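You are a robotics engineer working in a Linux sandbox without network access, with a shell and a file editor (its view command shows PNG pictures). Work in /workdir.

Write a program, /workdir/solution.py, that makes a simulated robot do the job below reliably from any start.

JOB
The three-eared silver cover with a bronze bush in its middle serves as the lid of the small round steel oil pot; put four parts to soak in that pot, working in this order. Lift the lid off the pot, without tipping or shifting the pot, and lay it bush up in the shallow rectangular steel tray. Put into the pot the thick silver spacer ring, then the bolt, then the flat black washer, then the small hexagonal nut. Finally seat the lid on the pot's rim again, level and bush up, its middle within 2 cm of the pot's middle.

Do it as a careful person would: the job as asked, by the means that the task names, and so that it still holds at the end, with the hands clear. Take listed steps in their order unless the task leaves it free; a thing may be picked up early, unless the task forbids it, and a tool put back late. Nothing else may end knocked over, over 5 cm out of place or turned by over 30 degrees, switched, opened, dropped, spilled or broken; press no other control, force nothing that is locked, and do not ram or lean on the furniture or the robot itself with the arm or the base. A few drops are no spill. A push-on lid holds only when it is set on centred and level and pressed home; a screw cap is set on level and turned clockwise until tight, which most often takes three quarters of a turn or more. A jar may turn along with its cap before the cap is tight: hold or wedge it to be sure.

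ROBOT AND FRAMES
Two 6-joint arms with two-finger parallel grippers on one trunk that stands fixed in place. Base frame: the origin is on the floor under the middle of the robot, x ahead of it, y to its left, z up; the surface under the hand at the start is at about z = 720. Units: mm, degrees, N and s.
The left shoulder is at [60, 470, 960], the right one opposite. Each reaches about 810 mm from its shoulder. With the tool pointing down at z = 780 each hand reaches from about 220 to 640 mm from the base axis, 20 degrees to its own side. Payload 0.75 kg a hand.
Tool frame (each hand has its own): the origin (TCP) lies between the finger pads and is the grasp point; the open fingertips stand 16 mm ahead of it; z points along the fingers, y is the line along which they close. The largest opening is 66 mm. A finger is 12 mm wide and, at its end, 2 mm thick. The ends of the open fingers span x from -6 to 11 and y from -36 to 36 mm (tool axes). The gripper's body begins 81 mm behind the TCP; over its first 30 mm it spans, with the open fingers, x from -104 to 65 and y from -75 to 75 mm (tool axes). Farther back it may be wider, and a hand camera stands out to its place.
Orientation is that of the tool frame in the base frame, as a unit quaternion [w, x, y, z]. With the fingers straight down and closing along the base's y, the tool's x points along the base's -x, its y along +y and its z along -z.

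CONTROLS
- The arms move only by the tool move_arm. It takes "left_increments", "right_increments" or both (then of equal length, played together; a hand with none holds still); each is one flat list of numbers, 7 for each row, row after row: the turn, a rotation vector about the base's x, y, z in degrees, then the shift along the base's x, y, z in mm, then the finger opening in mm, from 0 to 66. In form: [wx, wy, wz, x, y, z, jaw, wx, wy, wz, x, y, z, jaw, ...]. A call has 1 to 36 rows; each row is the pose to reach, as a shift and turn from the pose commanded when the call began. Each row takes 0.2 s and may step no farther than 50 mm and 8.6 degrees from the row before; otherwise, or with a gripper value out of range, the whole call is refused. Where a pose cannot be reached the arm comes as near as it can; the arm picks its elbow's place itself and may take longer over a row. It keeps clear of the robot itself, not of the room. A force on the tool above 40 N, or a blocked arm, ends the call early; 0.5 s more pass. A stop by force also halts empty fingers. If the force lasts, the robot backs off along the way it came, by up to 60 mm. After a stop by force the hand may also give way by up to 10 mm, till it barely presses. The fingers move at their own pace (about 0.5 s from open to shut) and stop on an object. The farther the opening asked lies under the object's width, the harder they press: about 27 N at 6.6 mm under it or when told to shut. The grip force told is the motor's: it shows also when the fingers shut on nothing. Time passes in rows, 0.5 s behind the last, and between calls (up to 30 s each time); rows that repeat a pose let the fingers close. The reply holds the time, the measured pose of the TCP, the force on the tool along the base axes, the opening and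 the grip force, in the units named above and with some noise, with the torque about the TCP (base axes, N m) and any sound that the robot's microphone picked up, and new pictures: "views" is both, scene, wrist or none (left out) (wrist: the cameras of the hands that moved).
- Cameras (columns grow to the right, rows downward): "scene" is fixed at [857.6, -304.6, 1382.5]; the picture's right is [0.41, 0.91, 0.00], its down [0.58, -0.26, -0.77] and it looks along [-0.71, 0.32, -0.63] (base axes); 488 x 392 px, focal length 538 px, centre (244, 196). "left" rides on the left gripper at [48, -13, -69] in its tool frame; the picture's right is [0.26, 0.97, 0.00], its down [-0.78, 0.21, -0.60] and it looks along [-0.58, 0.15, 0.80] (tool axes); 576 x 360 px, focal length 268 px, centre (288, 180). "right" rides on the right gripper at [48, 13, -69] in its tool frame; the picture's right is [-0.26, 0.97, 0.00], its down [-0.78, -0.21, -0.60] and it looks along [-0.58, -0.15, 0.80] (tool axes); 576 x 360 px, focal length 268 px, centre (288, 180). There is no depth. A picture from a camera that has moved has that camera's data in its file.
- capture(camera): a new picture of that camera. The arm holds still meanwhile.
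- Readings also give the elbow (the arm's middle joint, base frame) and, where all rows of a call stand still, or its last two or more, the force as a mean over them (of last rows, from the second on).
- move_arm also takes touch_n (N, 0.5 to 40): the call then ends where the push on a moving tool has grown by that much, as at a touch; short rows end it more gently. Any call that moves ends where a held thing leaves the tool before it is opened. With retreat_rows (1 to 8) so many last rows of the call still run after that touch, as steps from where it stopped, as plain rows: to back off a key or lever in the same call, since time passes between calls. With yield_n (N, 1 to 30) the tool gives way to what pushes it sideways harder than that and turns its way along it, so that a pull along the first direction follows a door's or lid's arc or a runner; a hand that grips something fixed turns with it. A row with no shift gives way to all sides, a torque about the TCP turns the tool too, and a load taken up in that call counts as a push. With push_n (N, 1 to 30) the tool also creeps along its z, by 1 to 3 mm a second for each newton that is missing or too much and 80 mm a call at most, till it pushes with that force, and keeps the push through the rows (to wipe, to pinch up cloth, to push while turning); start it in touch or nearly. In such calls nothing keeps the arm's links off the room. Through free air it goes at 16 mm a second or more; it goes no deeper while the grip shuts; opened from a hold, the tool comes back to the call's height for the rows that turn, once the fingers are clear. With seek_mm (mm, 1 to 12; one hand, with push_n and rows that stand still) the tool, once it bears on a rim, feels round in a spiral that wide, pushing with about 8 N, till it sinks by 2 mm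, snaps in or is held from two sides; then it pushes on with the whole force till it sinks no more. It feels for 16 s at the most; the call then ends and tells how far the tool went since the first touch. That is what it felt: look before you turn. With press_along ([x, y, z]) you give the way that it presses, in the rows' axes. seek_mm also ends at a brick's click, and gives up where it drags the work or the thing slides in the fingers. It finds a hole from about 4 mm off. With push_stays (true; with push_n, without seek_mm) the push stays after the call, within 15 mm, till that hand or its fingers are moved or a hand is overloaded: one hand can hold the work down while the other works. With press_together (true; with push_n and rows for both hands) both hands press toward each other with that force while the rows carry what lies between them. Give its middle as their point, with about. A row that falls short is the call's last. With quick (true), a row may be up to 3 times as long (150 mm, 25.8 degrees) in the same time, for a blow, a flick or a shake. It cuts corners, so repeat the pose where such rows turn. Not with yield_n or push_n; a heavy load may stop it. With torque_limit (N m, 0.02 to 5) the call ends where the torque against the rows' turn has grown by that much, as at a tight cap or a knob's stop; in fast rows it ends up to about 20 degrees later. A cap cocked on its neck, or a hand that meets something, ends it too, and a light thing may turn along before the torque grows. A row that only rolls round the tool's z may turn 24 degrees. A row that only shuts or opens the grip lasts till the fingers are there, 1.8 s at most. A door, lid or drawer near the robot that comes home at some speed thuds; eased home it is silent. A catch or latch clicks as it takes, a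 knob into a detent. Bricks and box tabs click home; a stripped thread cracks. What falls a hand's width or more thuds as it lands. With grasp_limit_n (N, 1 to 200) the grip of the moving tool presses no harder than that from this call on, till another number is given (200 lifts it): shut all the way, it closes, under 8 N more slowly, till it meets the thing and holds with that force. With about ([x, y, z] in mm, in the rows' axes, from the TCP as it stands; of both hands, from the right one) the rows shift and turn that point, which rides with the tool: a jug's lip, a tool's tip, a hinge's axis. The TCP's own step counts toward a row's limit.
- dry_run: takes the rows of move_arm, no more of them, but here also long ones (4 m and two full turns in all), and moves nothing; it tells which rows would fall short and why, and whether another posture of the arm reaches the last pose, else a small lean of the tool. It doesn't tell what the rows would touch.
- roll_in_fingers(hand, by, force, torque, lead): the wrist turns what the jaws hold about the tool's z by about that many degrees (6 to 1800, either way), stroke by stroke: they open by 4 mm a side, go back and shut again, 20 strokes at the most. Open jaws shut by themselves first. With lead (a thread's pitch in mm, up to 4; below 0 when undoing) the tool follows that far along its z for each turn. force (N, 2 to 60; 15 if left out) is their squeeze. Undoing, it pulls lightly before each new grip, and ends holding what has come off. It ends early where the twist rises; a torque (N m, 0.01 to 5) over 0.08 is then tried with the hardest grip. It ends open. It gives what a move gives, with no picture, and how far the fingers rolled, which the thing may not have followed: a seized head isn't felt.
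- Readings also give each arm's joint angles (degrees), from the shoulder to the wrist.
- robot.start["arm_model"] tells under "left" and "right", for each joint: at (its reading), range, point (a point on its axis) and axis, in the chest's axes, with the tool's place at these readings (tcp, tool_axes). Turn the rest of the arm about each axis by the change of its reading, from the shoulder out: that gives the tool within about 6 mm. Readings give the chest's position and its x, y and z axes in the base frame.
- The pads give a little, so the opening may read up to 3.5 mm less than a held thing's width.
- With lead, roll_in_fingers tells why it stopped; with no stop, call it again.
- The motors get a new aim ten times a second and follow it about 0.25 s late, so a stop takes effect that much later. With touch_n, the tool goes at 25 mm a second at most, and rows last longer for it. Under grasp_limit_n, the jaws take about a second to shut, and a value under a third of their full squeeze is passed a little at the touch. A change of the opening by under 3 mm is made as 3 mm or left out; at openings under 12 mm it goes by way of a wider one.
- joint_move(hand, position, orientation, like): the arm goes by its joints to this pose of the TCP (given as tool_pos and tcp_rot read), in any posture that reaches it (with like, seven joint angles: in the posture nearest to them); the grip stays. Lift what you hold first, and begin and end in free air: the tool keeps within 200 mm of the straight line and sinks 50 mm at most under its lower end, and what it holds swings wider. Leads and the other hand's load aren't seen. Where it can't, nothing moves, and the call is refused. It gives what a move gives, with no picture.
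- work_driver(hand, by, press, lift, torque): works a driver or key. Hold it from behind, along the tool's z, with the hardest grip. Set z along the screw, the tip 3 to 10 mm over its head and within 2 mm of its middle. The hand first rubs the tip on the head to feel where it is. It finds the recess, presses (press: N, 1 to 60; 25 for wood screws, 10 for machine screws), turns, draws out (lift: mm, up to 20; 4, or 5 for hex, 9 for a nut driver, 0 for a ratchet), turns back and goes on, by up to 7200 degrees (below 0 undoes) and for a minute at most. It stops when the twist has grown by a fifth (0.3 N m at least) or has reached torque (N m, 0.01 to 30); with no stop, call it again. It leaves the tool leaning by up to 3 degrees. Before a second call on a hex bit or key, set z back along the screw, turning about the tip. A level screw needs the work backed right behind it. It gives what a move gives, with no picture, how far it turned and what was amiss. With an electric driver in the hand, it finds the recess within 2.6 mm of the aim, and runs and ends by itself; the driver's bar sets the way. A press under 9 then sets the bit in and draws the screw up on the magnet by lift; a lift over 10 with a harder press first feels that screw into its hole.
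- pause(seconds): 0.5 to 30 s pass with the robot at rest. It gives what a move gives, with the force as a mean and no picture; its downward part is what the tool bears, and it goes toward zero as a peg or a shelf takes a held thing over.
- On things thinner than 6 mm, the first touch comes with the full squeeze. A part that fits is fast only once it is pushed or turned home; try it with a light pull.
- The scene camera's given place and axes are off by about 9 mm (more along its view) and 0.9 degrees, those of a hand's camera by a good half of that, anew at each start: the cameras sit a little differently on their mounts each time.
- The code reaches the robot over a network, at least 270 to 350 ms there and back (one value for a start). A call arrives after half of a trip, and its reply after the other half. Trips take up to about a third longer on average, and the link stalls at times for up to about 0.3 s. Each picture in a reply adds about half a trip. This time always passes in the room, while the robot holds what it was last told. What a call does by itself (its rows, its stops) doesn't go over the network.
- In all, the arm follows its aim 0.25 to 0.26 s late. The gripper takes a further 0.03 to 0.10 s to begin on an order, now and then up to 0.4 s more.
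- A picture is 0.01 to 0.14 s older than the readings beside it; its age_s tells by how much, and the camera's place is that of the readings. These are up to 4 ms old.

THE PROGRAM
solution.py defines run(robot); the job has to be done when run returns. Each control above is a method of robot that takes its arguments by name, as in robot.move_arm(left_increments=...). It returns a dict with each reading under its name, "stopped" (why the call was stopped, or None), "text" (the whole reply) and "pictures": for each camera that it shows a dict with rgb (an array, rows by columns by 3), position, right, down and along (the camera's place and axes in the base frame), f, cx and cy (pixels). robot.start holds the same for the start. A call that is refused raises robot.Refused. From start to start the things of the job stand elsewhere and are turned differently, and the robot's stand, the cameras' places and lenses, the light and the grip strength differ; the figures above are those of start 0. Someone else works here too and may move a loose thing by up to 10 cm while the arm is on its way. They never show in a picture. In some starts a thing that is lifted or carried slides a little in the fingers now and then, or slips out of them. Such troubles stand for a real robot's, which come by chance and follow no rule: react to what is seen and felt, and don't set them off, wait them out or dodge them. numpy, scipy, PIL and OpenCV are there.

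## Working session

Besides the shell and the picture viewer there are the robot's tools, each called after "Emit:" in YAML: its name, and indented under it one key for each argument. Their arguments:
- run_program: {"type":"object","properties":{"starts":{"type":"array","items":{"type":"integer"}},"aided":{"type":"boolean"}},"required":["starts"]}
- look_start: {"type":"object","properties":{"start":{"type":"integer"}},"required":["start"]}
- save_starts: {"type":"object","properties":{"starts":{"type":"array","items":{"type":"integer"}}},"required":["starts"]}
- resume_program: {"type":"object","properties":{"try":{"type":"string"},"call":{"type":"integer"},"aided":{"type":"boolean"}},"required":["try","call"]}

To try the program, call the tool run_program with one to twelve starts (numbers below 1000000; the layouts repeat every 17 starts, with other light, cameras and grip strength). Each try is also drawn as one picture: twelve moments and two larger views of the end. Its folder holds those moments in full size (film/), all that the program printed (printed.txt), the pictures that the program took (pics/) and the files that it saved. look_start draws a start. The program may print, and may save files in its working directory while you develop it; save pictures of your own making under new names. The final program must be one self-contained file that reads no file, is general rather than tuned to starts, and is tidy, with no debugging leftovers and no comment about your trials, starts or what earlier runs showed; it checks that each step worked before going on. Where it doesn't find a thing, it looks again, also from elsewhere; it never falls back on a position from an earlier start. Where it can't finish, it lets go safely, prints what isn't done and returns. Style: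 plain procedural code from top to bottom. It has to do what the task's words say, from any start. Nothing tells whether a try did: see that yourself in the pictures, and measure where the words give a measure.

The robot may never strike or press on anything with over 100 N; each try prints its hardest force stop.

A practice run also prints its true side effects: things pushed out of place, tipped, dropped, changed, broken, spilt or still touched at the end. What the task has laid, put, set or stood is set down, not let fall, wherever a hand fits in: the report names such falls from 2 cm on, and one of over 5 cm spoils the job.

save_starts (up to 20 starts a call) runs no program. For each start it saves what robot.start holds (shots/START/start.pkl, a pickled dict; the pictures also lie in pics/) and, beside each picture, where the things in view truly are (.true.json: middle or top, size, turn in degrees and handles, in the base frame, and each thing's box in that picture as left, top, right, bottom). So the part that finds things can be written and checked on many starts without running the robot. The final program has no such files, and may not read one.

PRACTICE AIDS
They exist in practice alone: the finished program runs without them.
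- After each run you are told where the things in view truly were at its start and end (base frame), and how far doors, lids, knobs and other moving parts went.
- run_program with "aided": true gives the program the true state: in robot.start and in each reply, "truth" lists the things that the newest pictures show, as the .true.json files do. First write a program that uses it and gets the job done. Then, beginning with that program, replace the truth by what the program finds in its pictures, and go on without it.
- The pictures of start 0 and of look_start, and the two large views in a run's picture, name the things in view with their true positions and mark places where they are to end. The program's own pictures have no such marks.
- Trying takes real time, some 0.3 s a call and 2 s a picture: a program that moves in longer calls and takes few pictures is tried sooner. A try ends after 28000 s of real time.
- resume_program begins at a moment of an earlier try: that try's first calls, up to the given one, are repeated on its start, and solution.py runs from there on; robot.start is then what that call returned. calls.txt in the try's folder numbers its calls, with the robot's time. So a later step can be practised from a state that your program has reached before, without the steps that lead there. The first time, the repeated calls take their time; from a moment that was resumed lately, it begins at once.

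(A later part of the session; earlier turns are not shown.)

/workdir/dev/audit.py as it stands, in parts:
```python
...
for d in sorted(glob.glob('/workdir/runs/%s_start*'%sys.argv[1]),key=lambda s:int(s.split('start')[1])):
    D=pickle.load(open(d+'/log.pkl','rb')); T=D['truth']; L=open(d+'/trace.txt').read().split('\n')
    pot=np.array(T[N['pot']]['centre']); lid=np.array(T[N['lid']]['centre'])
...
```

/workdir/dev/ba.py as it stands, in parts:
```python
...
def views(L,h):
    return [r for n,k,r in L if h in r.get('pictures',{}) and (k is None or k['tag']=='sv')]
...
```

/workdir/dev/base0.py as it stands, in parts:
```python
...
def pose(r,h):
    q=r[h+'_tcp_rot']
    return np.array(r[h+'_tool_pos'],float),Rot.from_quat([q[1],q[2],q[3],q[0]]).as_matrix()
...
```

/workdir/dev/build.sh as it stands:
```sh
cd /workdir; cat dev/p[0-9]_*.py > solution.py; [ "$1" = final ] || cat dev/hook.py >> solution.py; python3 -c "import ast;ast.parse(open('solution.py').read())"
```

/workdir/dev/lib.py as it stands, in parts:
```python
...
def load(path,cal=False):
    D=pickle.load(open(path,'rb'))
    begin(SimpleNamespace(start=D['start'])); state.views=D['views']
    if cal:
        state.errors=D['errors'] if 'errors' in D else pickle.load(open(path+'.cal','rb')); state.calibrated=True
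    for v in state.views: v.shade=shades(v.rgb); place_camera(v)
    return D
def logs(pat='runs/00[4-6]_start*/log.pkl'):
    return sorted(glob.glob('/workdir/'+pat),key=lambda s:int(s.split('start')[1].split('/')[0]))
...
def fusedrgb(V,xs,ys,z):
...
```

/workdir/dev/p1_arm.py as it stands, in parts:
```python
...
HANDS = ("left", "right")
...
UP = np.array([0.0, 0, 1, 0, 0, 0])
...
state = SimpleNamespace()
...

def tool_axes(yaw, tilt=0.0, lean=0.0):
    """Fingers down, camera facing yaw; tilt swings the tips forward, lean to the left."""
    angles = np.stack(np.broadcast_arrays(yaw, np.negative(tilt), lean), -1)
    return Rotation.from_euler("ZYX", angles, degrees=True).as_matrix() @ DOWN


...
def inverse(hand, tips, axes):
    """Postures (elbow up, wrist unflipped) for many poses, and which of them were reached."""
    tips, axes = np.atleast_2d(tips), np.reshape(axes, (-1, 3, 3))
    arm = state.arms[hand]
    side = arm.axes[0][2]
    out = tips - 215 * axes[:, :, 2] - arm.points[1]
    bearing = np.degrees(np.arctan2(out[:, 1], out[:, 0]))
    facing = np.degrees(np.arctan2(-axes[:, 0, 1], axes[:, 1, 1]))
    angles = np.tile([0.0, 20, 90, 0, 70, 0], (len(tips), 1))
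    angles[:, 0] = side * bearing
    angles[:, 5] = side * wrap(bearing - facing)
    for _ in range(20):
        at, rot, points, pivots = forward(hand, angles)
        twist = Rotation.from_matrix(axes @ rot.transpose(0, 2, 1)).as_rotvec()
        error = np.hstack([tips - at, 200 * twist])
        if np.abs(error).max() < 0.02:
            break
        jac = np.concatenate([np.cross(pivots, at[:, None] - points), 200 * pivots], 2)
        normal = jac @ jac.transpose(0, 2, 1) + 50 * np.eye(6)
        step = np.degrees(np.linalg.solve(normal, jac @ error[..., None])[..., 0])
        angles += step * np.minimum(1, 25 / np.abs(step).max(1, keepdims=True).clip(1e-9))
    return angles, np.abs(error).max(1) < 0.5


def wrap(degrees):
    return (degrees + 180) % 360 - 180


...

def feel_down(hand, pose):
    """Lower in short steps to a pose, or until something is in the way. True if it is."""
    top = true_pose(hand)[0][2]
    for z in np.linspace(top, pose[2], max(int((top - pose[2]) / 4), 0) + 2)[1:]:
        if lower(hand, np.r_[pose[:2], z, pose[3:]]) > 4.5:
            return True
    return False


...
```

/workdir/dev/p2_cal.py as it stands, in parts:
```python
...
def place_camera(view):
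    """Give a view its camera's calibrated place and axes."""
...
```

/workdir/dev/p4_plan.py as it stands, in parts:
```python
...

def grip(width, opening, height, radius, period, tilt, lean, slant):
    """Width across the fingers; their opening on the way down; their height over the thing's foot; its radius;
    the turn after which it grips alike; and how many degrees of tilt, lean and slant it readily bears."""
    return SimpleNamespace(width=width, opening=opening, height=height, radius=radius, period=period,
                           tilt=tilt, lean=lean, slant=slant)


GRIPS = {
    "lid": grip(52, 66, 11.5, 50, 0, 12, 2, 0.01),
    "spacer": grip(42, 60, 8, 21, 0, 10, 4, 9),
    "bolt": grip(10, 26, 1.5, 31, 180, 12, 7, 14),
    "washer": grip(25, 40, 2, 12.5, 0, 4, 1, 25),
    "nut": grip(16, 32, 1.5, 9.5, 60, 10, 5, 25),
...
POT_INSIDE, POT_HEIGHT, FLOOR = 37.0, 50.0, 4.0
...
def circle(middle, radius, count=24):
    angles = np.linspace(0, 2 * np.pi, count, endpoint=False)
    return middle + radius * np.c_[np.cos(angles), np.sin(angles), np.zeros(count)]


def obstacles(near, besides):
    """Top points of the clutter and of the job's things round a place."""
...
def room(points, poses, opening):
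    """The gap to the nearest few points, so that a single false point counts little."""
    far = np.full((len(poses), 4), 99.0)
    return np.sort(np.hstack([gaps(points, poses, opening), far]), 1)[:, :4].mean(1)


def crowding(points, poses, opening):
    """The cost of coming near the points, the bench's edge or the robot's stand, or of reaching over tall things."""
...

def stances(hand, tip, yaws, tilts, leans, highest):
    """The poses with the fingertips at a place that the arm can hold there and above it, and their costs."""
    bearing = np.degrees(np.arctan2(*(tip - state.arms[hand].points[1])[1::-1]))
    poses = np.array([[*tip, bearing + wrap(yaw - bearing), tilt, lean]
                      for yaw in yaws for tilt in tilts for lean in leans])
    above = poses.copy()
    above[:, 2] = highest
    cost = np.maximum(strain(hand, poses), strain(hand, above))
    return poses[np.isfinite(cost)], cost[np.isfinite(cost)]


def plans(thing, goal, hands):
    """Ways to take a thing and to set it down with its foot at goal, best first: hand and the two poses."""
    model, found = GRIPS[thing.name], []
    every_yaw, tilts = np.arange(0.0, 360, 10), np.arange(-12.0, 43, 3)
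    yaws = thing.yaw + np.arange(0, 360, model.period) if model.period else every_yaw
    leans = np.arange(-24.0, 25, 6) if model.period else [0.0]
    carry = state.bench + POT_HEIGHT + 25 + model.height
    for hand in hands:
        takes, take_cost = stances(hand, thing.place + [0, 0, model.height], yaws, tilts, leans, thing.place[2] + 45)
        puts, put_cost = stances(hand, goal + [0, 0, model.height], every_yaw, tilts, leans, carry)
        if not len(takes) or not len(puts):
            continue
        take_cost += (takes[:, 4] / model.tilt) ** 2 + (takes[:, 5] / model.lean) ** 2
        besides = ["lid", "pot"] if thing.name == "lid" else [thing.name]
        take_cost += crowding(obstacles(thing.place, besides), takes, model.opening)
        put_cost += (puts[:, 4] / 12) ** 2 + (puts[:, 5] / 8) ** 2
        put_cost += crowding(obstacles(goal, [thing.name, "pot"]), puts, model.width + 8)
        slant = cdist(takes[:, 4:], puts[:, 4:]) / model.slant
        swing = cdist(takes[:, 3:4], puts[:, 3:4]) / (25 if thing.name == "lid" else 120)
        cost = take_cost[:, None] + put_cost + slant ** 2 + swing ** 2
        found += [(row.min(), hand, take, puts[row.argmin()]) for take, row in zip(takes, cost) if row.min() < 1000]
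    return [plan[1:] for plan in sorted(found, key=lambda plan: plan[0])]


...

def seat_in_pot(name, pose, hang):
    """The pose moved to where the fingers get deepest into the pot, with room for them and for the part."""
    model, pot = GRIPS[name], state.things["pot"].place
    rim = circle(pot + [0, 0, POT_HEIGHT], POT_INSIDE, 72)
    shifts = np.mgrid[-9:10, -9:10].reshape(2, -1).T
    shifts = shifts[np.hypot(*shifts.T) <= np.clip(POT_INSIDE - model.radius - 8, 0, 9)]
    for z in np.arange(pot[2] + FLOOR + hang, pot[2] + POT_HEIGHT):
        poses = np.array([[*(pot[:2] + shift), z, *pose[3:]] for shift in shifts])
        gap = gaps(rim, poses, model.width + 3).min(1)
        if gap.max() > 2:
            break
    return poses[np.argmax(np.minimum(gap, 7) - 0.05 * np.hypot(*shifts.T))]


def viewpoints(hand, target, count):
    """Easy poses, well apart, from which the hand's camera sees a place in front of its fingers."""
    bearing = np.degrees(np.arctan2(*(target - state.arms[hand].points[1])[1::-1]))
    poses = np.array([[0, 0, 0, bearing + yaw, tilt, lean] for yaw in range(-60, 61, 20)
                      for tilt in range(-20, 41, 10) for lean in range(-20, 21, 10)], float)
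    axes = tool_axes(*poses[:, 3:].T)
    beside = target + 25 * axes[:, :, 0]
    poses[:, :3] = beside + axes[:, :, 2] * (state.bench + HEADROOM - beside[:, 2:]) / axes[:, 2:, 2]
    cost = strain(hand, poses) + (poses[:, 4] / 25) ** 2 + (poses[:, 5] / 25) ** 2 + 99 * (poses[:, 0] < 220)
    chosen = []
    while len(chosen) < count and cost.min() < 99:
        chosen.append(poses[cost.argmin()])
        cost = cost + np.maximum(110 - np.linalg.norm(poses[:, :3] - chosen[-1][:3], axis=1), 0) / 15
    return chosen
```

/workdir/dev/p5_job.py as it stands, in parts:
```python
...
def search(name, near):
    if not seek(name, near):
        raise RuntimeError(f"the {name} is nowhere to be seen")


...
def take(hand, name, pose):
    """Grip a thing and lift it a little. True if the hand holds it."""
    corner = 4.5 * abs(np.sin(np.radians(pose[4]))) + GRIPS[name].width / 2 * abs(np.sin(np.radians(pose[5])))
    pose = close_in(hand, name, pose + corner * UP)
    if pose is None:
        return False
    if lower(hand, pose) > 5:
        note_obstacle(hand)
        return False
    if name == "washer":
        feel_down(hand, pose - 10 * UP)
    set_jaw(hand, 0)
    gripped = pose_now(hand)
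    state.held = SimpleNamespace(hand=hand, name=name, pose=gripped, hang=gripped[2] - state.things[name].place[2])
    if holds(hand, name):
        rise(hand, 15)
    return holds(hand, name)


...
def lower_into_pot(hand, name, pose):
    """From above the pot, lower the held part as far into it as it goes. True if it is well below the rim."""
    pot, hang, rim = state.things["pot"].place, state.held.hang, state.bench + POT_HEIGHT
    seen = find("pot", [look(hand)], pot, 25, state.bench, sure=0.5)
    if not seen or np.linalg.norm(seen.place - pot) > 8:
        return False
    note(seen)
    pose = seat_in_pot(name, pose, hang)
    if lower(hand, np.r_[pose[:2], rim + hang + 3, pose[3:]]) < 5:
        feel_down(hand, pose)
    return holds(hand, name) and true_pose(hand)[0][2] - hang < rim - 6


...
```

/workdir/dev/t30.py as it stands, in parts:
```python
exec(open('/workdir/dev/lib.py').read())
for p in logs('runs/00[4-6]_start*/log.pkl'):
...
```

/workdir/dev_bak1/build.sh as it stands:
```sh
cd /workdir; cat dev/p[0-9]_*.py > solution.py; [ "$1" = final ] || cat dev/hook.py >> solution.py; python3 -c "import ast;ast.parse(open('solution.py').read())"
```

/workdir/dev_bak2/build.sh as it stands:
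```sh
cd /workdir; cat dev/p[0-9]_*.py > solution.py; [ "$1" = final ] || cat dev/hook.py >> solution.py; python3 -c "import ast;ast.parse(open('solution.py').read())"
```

View /workdir/m.png

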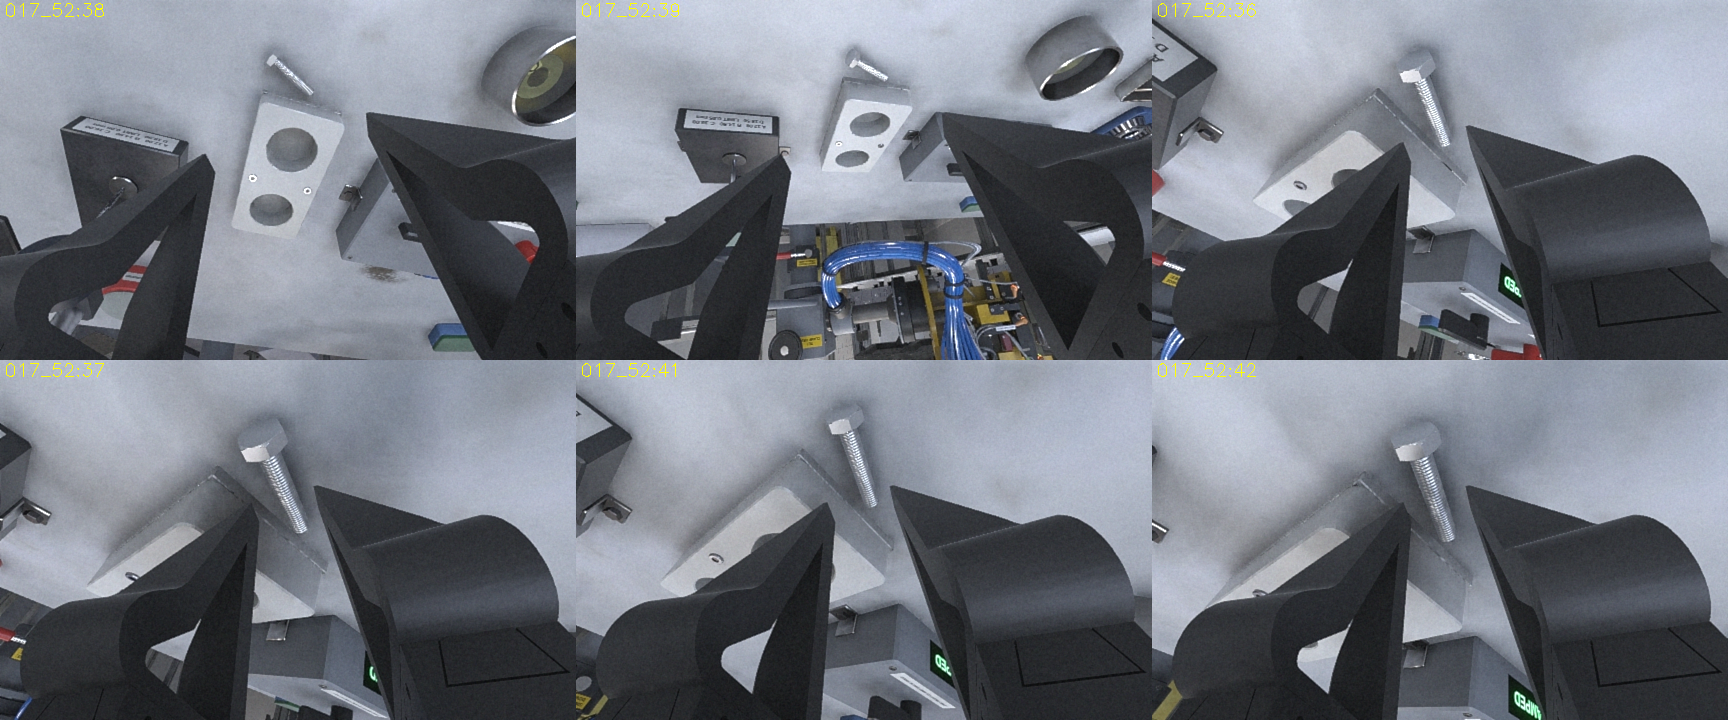

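```bash
cd /workdir && python3 - <<'E'
def sub(f,a,b):
    s=open(f).read(); assert s.count(a)==1,(f,a,s.count(a)); open(f,'w').write(s.replace(a,b))
p1,p4,p5='dev/p1_arm.py','dev/p4_plan.py','dev/p5_job.py'
sub(p1,'''def feel_down(hand, pose):
    """Lower in short steps to a pose, or until something is in the way. True if it is."""''','''def feel_down(hand, pose, give=4.5):
    """Lower in short steps to a pose, or until something holds the hand back by more than give. True if it does."""''')
sub(p1,"pose[3:]]) > 4.5:","pose[3:]]) > give:")
sub(p5,"feel_down(hand, pose - 10 * UP)","feel_down(hand, pose - 10 * UP, 3.2)")
sub(p1,'''def tool_axes(yaw''','''def heading(yaw):
    return np.array([np.cos(np.radians(yaw)), np.sin(np.radians(yaw)), 0])


def tool_axes(yaw''')
sub(p4,'''def grip(width, opening, height, radius, period, tilt, lean, slant):
    """Width across the fingers; their opening on the way down; their height over the thing's foot; its radius;
    the turn after which it grips alike; and how many degrees of tilt, lean and slant it readily bears."""
    return SimpleNamespace(width=width, opening=opening, height=height, radius=radius, period=period,
                           tilt=tilt, lean=lean, slant=slant)
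''','''def grip(width, opening, height, radius, period, tilt, lean, slant, along=(0,)):
    """Width across the fingers; their opening on the way down; their height over the thing's foot; its radius;
    the turn after which it grips alike; how many degrees of tilt, lean and slant it readily bears;
    and where along it, from its middle, it can be held."""
    return SimpleNamespace(width=width, opening=opening, height=height, radius=radius, period=period,
                           tilt=tilt, lean=lean, slant=slant, along=along)
''')
sub(p4,'grip(10, 26, 1.5, 31, 180, 12, 7, 14)','grip(10, 22, 1.5, 31, 180, 12, 7, 14, (-7, 0, 9))')
sub(p4,'''def stances(hand, tip, yaws, tilts, leans, highest):
    """The poses with the fingertips at a place that the arm can hold there and above it, and their costs."""
    bearing = np.degrees(np.arctan2(*(tip - state.arms[hand].points[1])[1::-1]))
    poses = np.array([[*tip, bearing + wrap(yaw - bearing), tilt, lean]
                      for yaw in yaws for tilt in tilts for lean in leans])
''','''def bearing(hand, place):
    """The direction of a place from the hand's shoulder."""
    return np.degrees(np.arctan2(*(place - state.arms[hand].points[1])[1::-1]))


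def stances(hand, tips, yaws, tilts, leans, highest):
    """The poses with the fingertips at these places that the arm can hold there and above, and their costs."""
    ahead = bearing(hand, tips[0])
    poses = np.array([[*tip, ahead + wrap(yaw - ahead), tilt, lean]
                      for tip in tips for yaw in yaws for tilt in tilts for lean in leans])
''')
sub(p4,'''    carry = state.bench + POT_HEIGHT + 25 + model.height
''','''    tips = thing.place + [0, 0, model.height] + np.outer(model.along, heading(thing.yaw))
    carry = state.bench + POT_HEIGHT + 25 + model.height
''')
sub(p4,"stances(hand, thing.place + [0, 0, model.height], yaws,","stances(hand, tips, yaws,")
sub(p4,"stances(hand, goal + [0, 0, model.height], every_yaw","stances(hand, [goal + [0, 0, model.height]], every_yaw")
sub(p4,'''(takes[:, 5] / model.lean) ** 2
''','''(takes[:, 5] / model.lean) ** 2
        take_cost += ((takes[:, :2] - thing.place[:2]) ** 2).sum(1) / 100
''')
sub(p4,'''def seat_in_pot(name, pose, hang):
    """The pose moved to where the fingers get deepest into the pot, with room for them and for the part."""
    model, pot = GRIPS[name], state.things["pot"].place
''','''def seat_in_pot(held, pose):
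    """The pose moved to where the fingers get deepest into the pot, with room for them and for the held part."""
    model, pot = GRIPS[held.name], state.things["pot"].place
    middle = (pot - held.ahead * heading(pose[3]))[:2]
''')
sub(p4,"pot[2] + FLOOR + hang,","pot[2] + FLOOR + held.hang,")
sub(p4,"[*(pot[:2] + shift), z,","[*(middle + shift), z,")
sub(p4,'''    bearing = np.degrees(np.arctan2(*(target - state.arms[hand].points[1])[1::-1]))
    poses = np.array([[0, 0, 0, bearing + yaw, tilt, lean] for yaw in range(-60, 61, 20)
''','''    poses = np.array([[0, 0, 0, bearing(hand, target) + yaw, tilt, lean] for yaw in range(-60, 61, 20)
''')
sub(p1,'''    bearing = np.degrees(np.arctan2(out[:, 1], out[:, 0]))
''','''    toward = np.degrees(np.arctan2(out[:, 1], out[:, 0]))
''')
sub(p1,"side * bearing\n","side * toward\n")
sub(p1,"wrap(bearing - facing)","wrap(toward - facing)")
sub(p5,'''    state.held = SimpleNamespace(hand=hand, name=name, pose=gripped, hang=gripped[2] - state.things[name].place[2])
''','''    foot = state.things[name].place - gripped[:3]
    state.held = SimpleNamespace(hand=hand, name=name, pose=gripped, hang=-foot[2], ahead=foot @ heading(gripped[3]))
''')
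sub(p5,"seat_in_pot(name, pose, hang)","seat_in_pot(state.held, pose)")
E
cat > dev/t31.py <<'E'
exec(open('/workdir/dev/lib.py').read())
for p in logs('runs/01[357]_start*/log.pkl'):
    D=load(p); state.bench=D['bench']; state.clutter=D['clutter']; state.errors=D['errors']; state.calibrated=True
    for v in state.views[:20]: place_camera(v)
    s=p.split('start')[1].split('/')[0]
    state.things={}
    import re
    for l in open(p.replace('log.pkl','trace.txt')):
        m=re.search(r'find (\w+) \[20\].*-> \w+\[(.*?)\] y([-\d]+)',l)
        if m and m[1] not in state.things: state.things[m[1]]=SimpleNamespace(name=m[1],place=np.array(m[2].split(),float),yaw=float(m[3]))
    state.things['pot']=SimpleNamespace(name='pot',place=np.r_[state.things['lid'].place[:2],state.bench],yaw=0.)
    del state.things['lid'], state.things['spacer']
    b=state.things['bolt']; t=time.time()
    P=plans(b,state.things['pot'].place+[0,0,20],HANDS)
    h,tk,pt=P[0]; pts=obstacles(b.place,['bolt']); pts=pts[pts[:,2]>state.bench+7]
    print(s,int(s)%17,h,'along %.0f'%((tk[:3]-b.place)@heading(b.yaw)),tk[3:],pt[3:],'room %.1f'%room(pts,tk[None],22)[0],'%.1fs'%(time.time()-t))
E
python3 dev/t31.py
```

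```text
17 0 right along -7 [104.  -6.   0.] [90. -3.  0.] room 99.0 5.0s
19 2 right along 0 [-12.   0.   0.] [30.  0.  0.] room 19.1 4.3s
21 4 right along -7 [39. -9.  0.] [80. -3.  0.] room 13.3 4.9s
22 5 right along 0 [ 0. -6.  0.] [30. -3.  0.] room 99.0 4.5s
23 6 right along 0 [75.  0.  0.] [90.  3.  0.] room 39.5 5.2s
24 7 right along 0 [62. -9. 12.] [60. -3.  0.] room 60.4 3.6s
25 8 right along 0 [-36.   3.   0.] [40.  9.  0.] room 32.6 4.1s
26 9 right along 0 [69.  0.  0.] [90.  0.  0.] room 20.3 5.1s
27 10 right along 0 [15.  6.  0.] [50. 27.  0.] room 18.8 3.3s
28 11 right along 0 [69.  6.  0.] [50. 12.  0.] room 38.5 4.1s
29 12 right along 0 [-45.   0.   0.] [20.  0.  0.] room 19.4 4.6s
30 13 right along 0 [78.  9.  0.] [50. 33.  0.] room 37.5 4.0s
48 14 right along 0 [86.  0.  0.] [60.  9.  0.] room 43.5 4.8s
49 15 right along 0 [40. -3.  0.] [50.  0.  0.] room 74.5 4.4s
50 16 right along 0 [114.   9.   0.] [50. 27.  0.] room 12.1 3.6s
51 0 right along 0 [104.  -6.   0.] [90. -3.  0.] room 99.0 4.6s
52 1 right along -7 [-112.  -12.    6.] [-20.  -3.   6.] room 0.2 4.1s
54 3 right along 0 [86.  0.  0.] [90.  0.  0.] room 14.9 5.2s
62 11 right along 0 [69.  6.  0.] [40. 12.  0.] room 42.4 3.9s
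```

```bash
cd /workdir && cat > dev/t32.py <<'E'
exec(open('/workdir/dev/lib.py').read())
import re
p='/workdir/runs/017_start52/log.pkl'
D=load(p); state.bench=D['bench']; state.clutter=D['clutter'][:-8]; state.errors=D['errors']; state.calibrated=True
for v in state.views: place_camera(v)
state.things={}
for l in open(p.replace('log.pkl','trace.txt')):
    m=re.search(r'find (\w+) \[20\].*-> \w+\[(.*?)\] y([-\d]+)',l)
    if m and m[1] not in state.things: state.things[m[1]]=SimpleNamespace(name=m[1],place=np.array(m[2].split(),float),yaw=float(m[3]))
state.things['pot']=SimpleNamespace(name='pot',place=np.r_[state.things['lid'].place[:2],state.bench],yaw=0.)
del state.things['lid'], state.things['spacer']
b=state.things['bolt']
P=plans(b,state.things['pot'].place+[0,0,20],HANDS)
pts=obstacles(b.place,['bolt']); st=pts[pts[:,2]>state.bench+7]
for h,tk,pt in P[:10]:
    print(h,'along %.0f'%((tk[:3]-b.place)@heading(b.yaw)),tk[3:],pt[3:],'room %.1f'%room(st,tk[None],22)[0],'crowd %.1f'%crowding(pts,tk[None],22)[0])
s=.25; xs=b.place[0]+np.arange(-50,70,s); ys=b.place[1]+np.arange(-60,60,s)
ims=[]
for z in (2,30):
    im=fusedrgb(state.views[:20]+state.views[38:41],xs,ys,state.bench+z)[...,::-1].copy()
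    for q in pts:
        h=q[2]-state.bench
        cv2.circle(im,(int((q[1]-ys[0])/s),int((q[0]-xs[0])/s)),3,(255,0,0) if h<7 else (0,200,0) if h<20 else (0,0,255),-1)
    ims.append(im)
cv2.imwrite('/workdir/m.png',np.hstack(ims))
E
python3 dev/t32.py
```

```text
right along -7 [ 68.   6. -18.] [80.  3. -6.] room 5.3 crowd 4.0
right along -7 [ 68.   9. -18.] [60.  6. -6.] room 5.7 crowd 3.3
right along -7 [ 68.   9. -12.] [60.  6.  0.] room 2.9 crowd 8.6
right along -7 [ 68.  12. -18.] [60.  6. -6.] room 6.6 crowd 2.2
right along -7 [ 68.   3. -18.] [80.  3. -6.] room 4.4 crowd 5.4
right along -7 [ 68.  12. -12.] [60.  6.  0.] room 3.4 crowd 7.5
right along -7 [ 68.  15. -12.] [60.  6.  0.] room 4.0 crowd 6.2
right along -7 [-112.  -12.   12.] [-20.  -3.   6.] room 5.3 crowd 3.7
right along -7 [-112.   -9.   12.] [-20.  -3.   6.] room 4.4 crowd 5.4
right along -7 [ 68.   0. -18.] [80.  3. -6.] room 3.7 crowd 6.6
```

View /workdir/m.png

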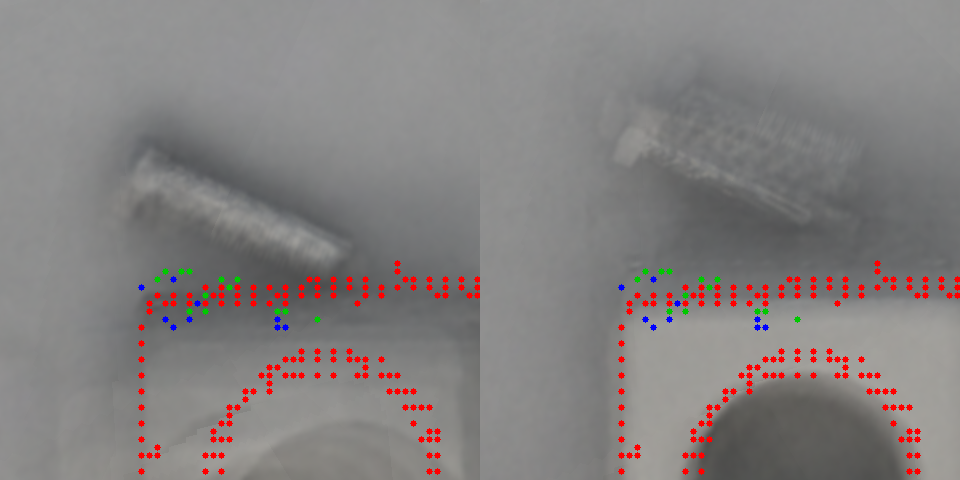

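```bash
cd /workdir; bash dev/build.sh
```

```text
(no output)
```

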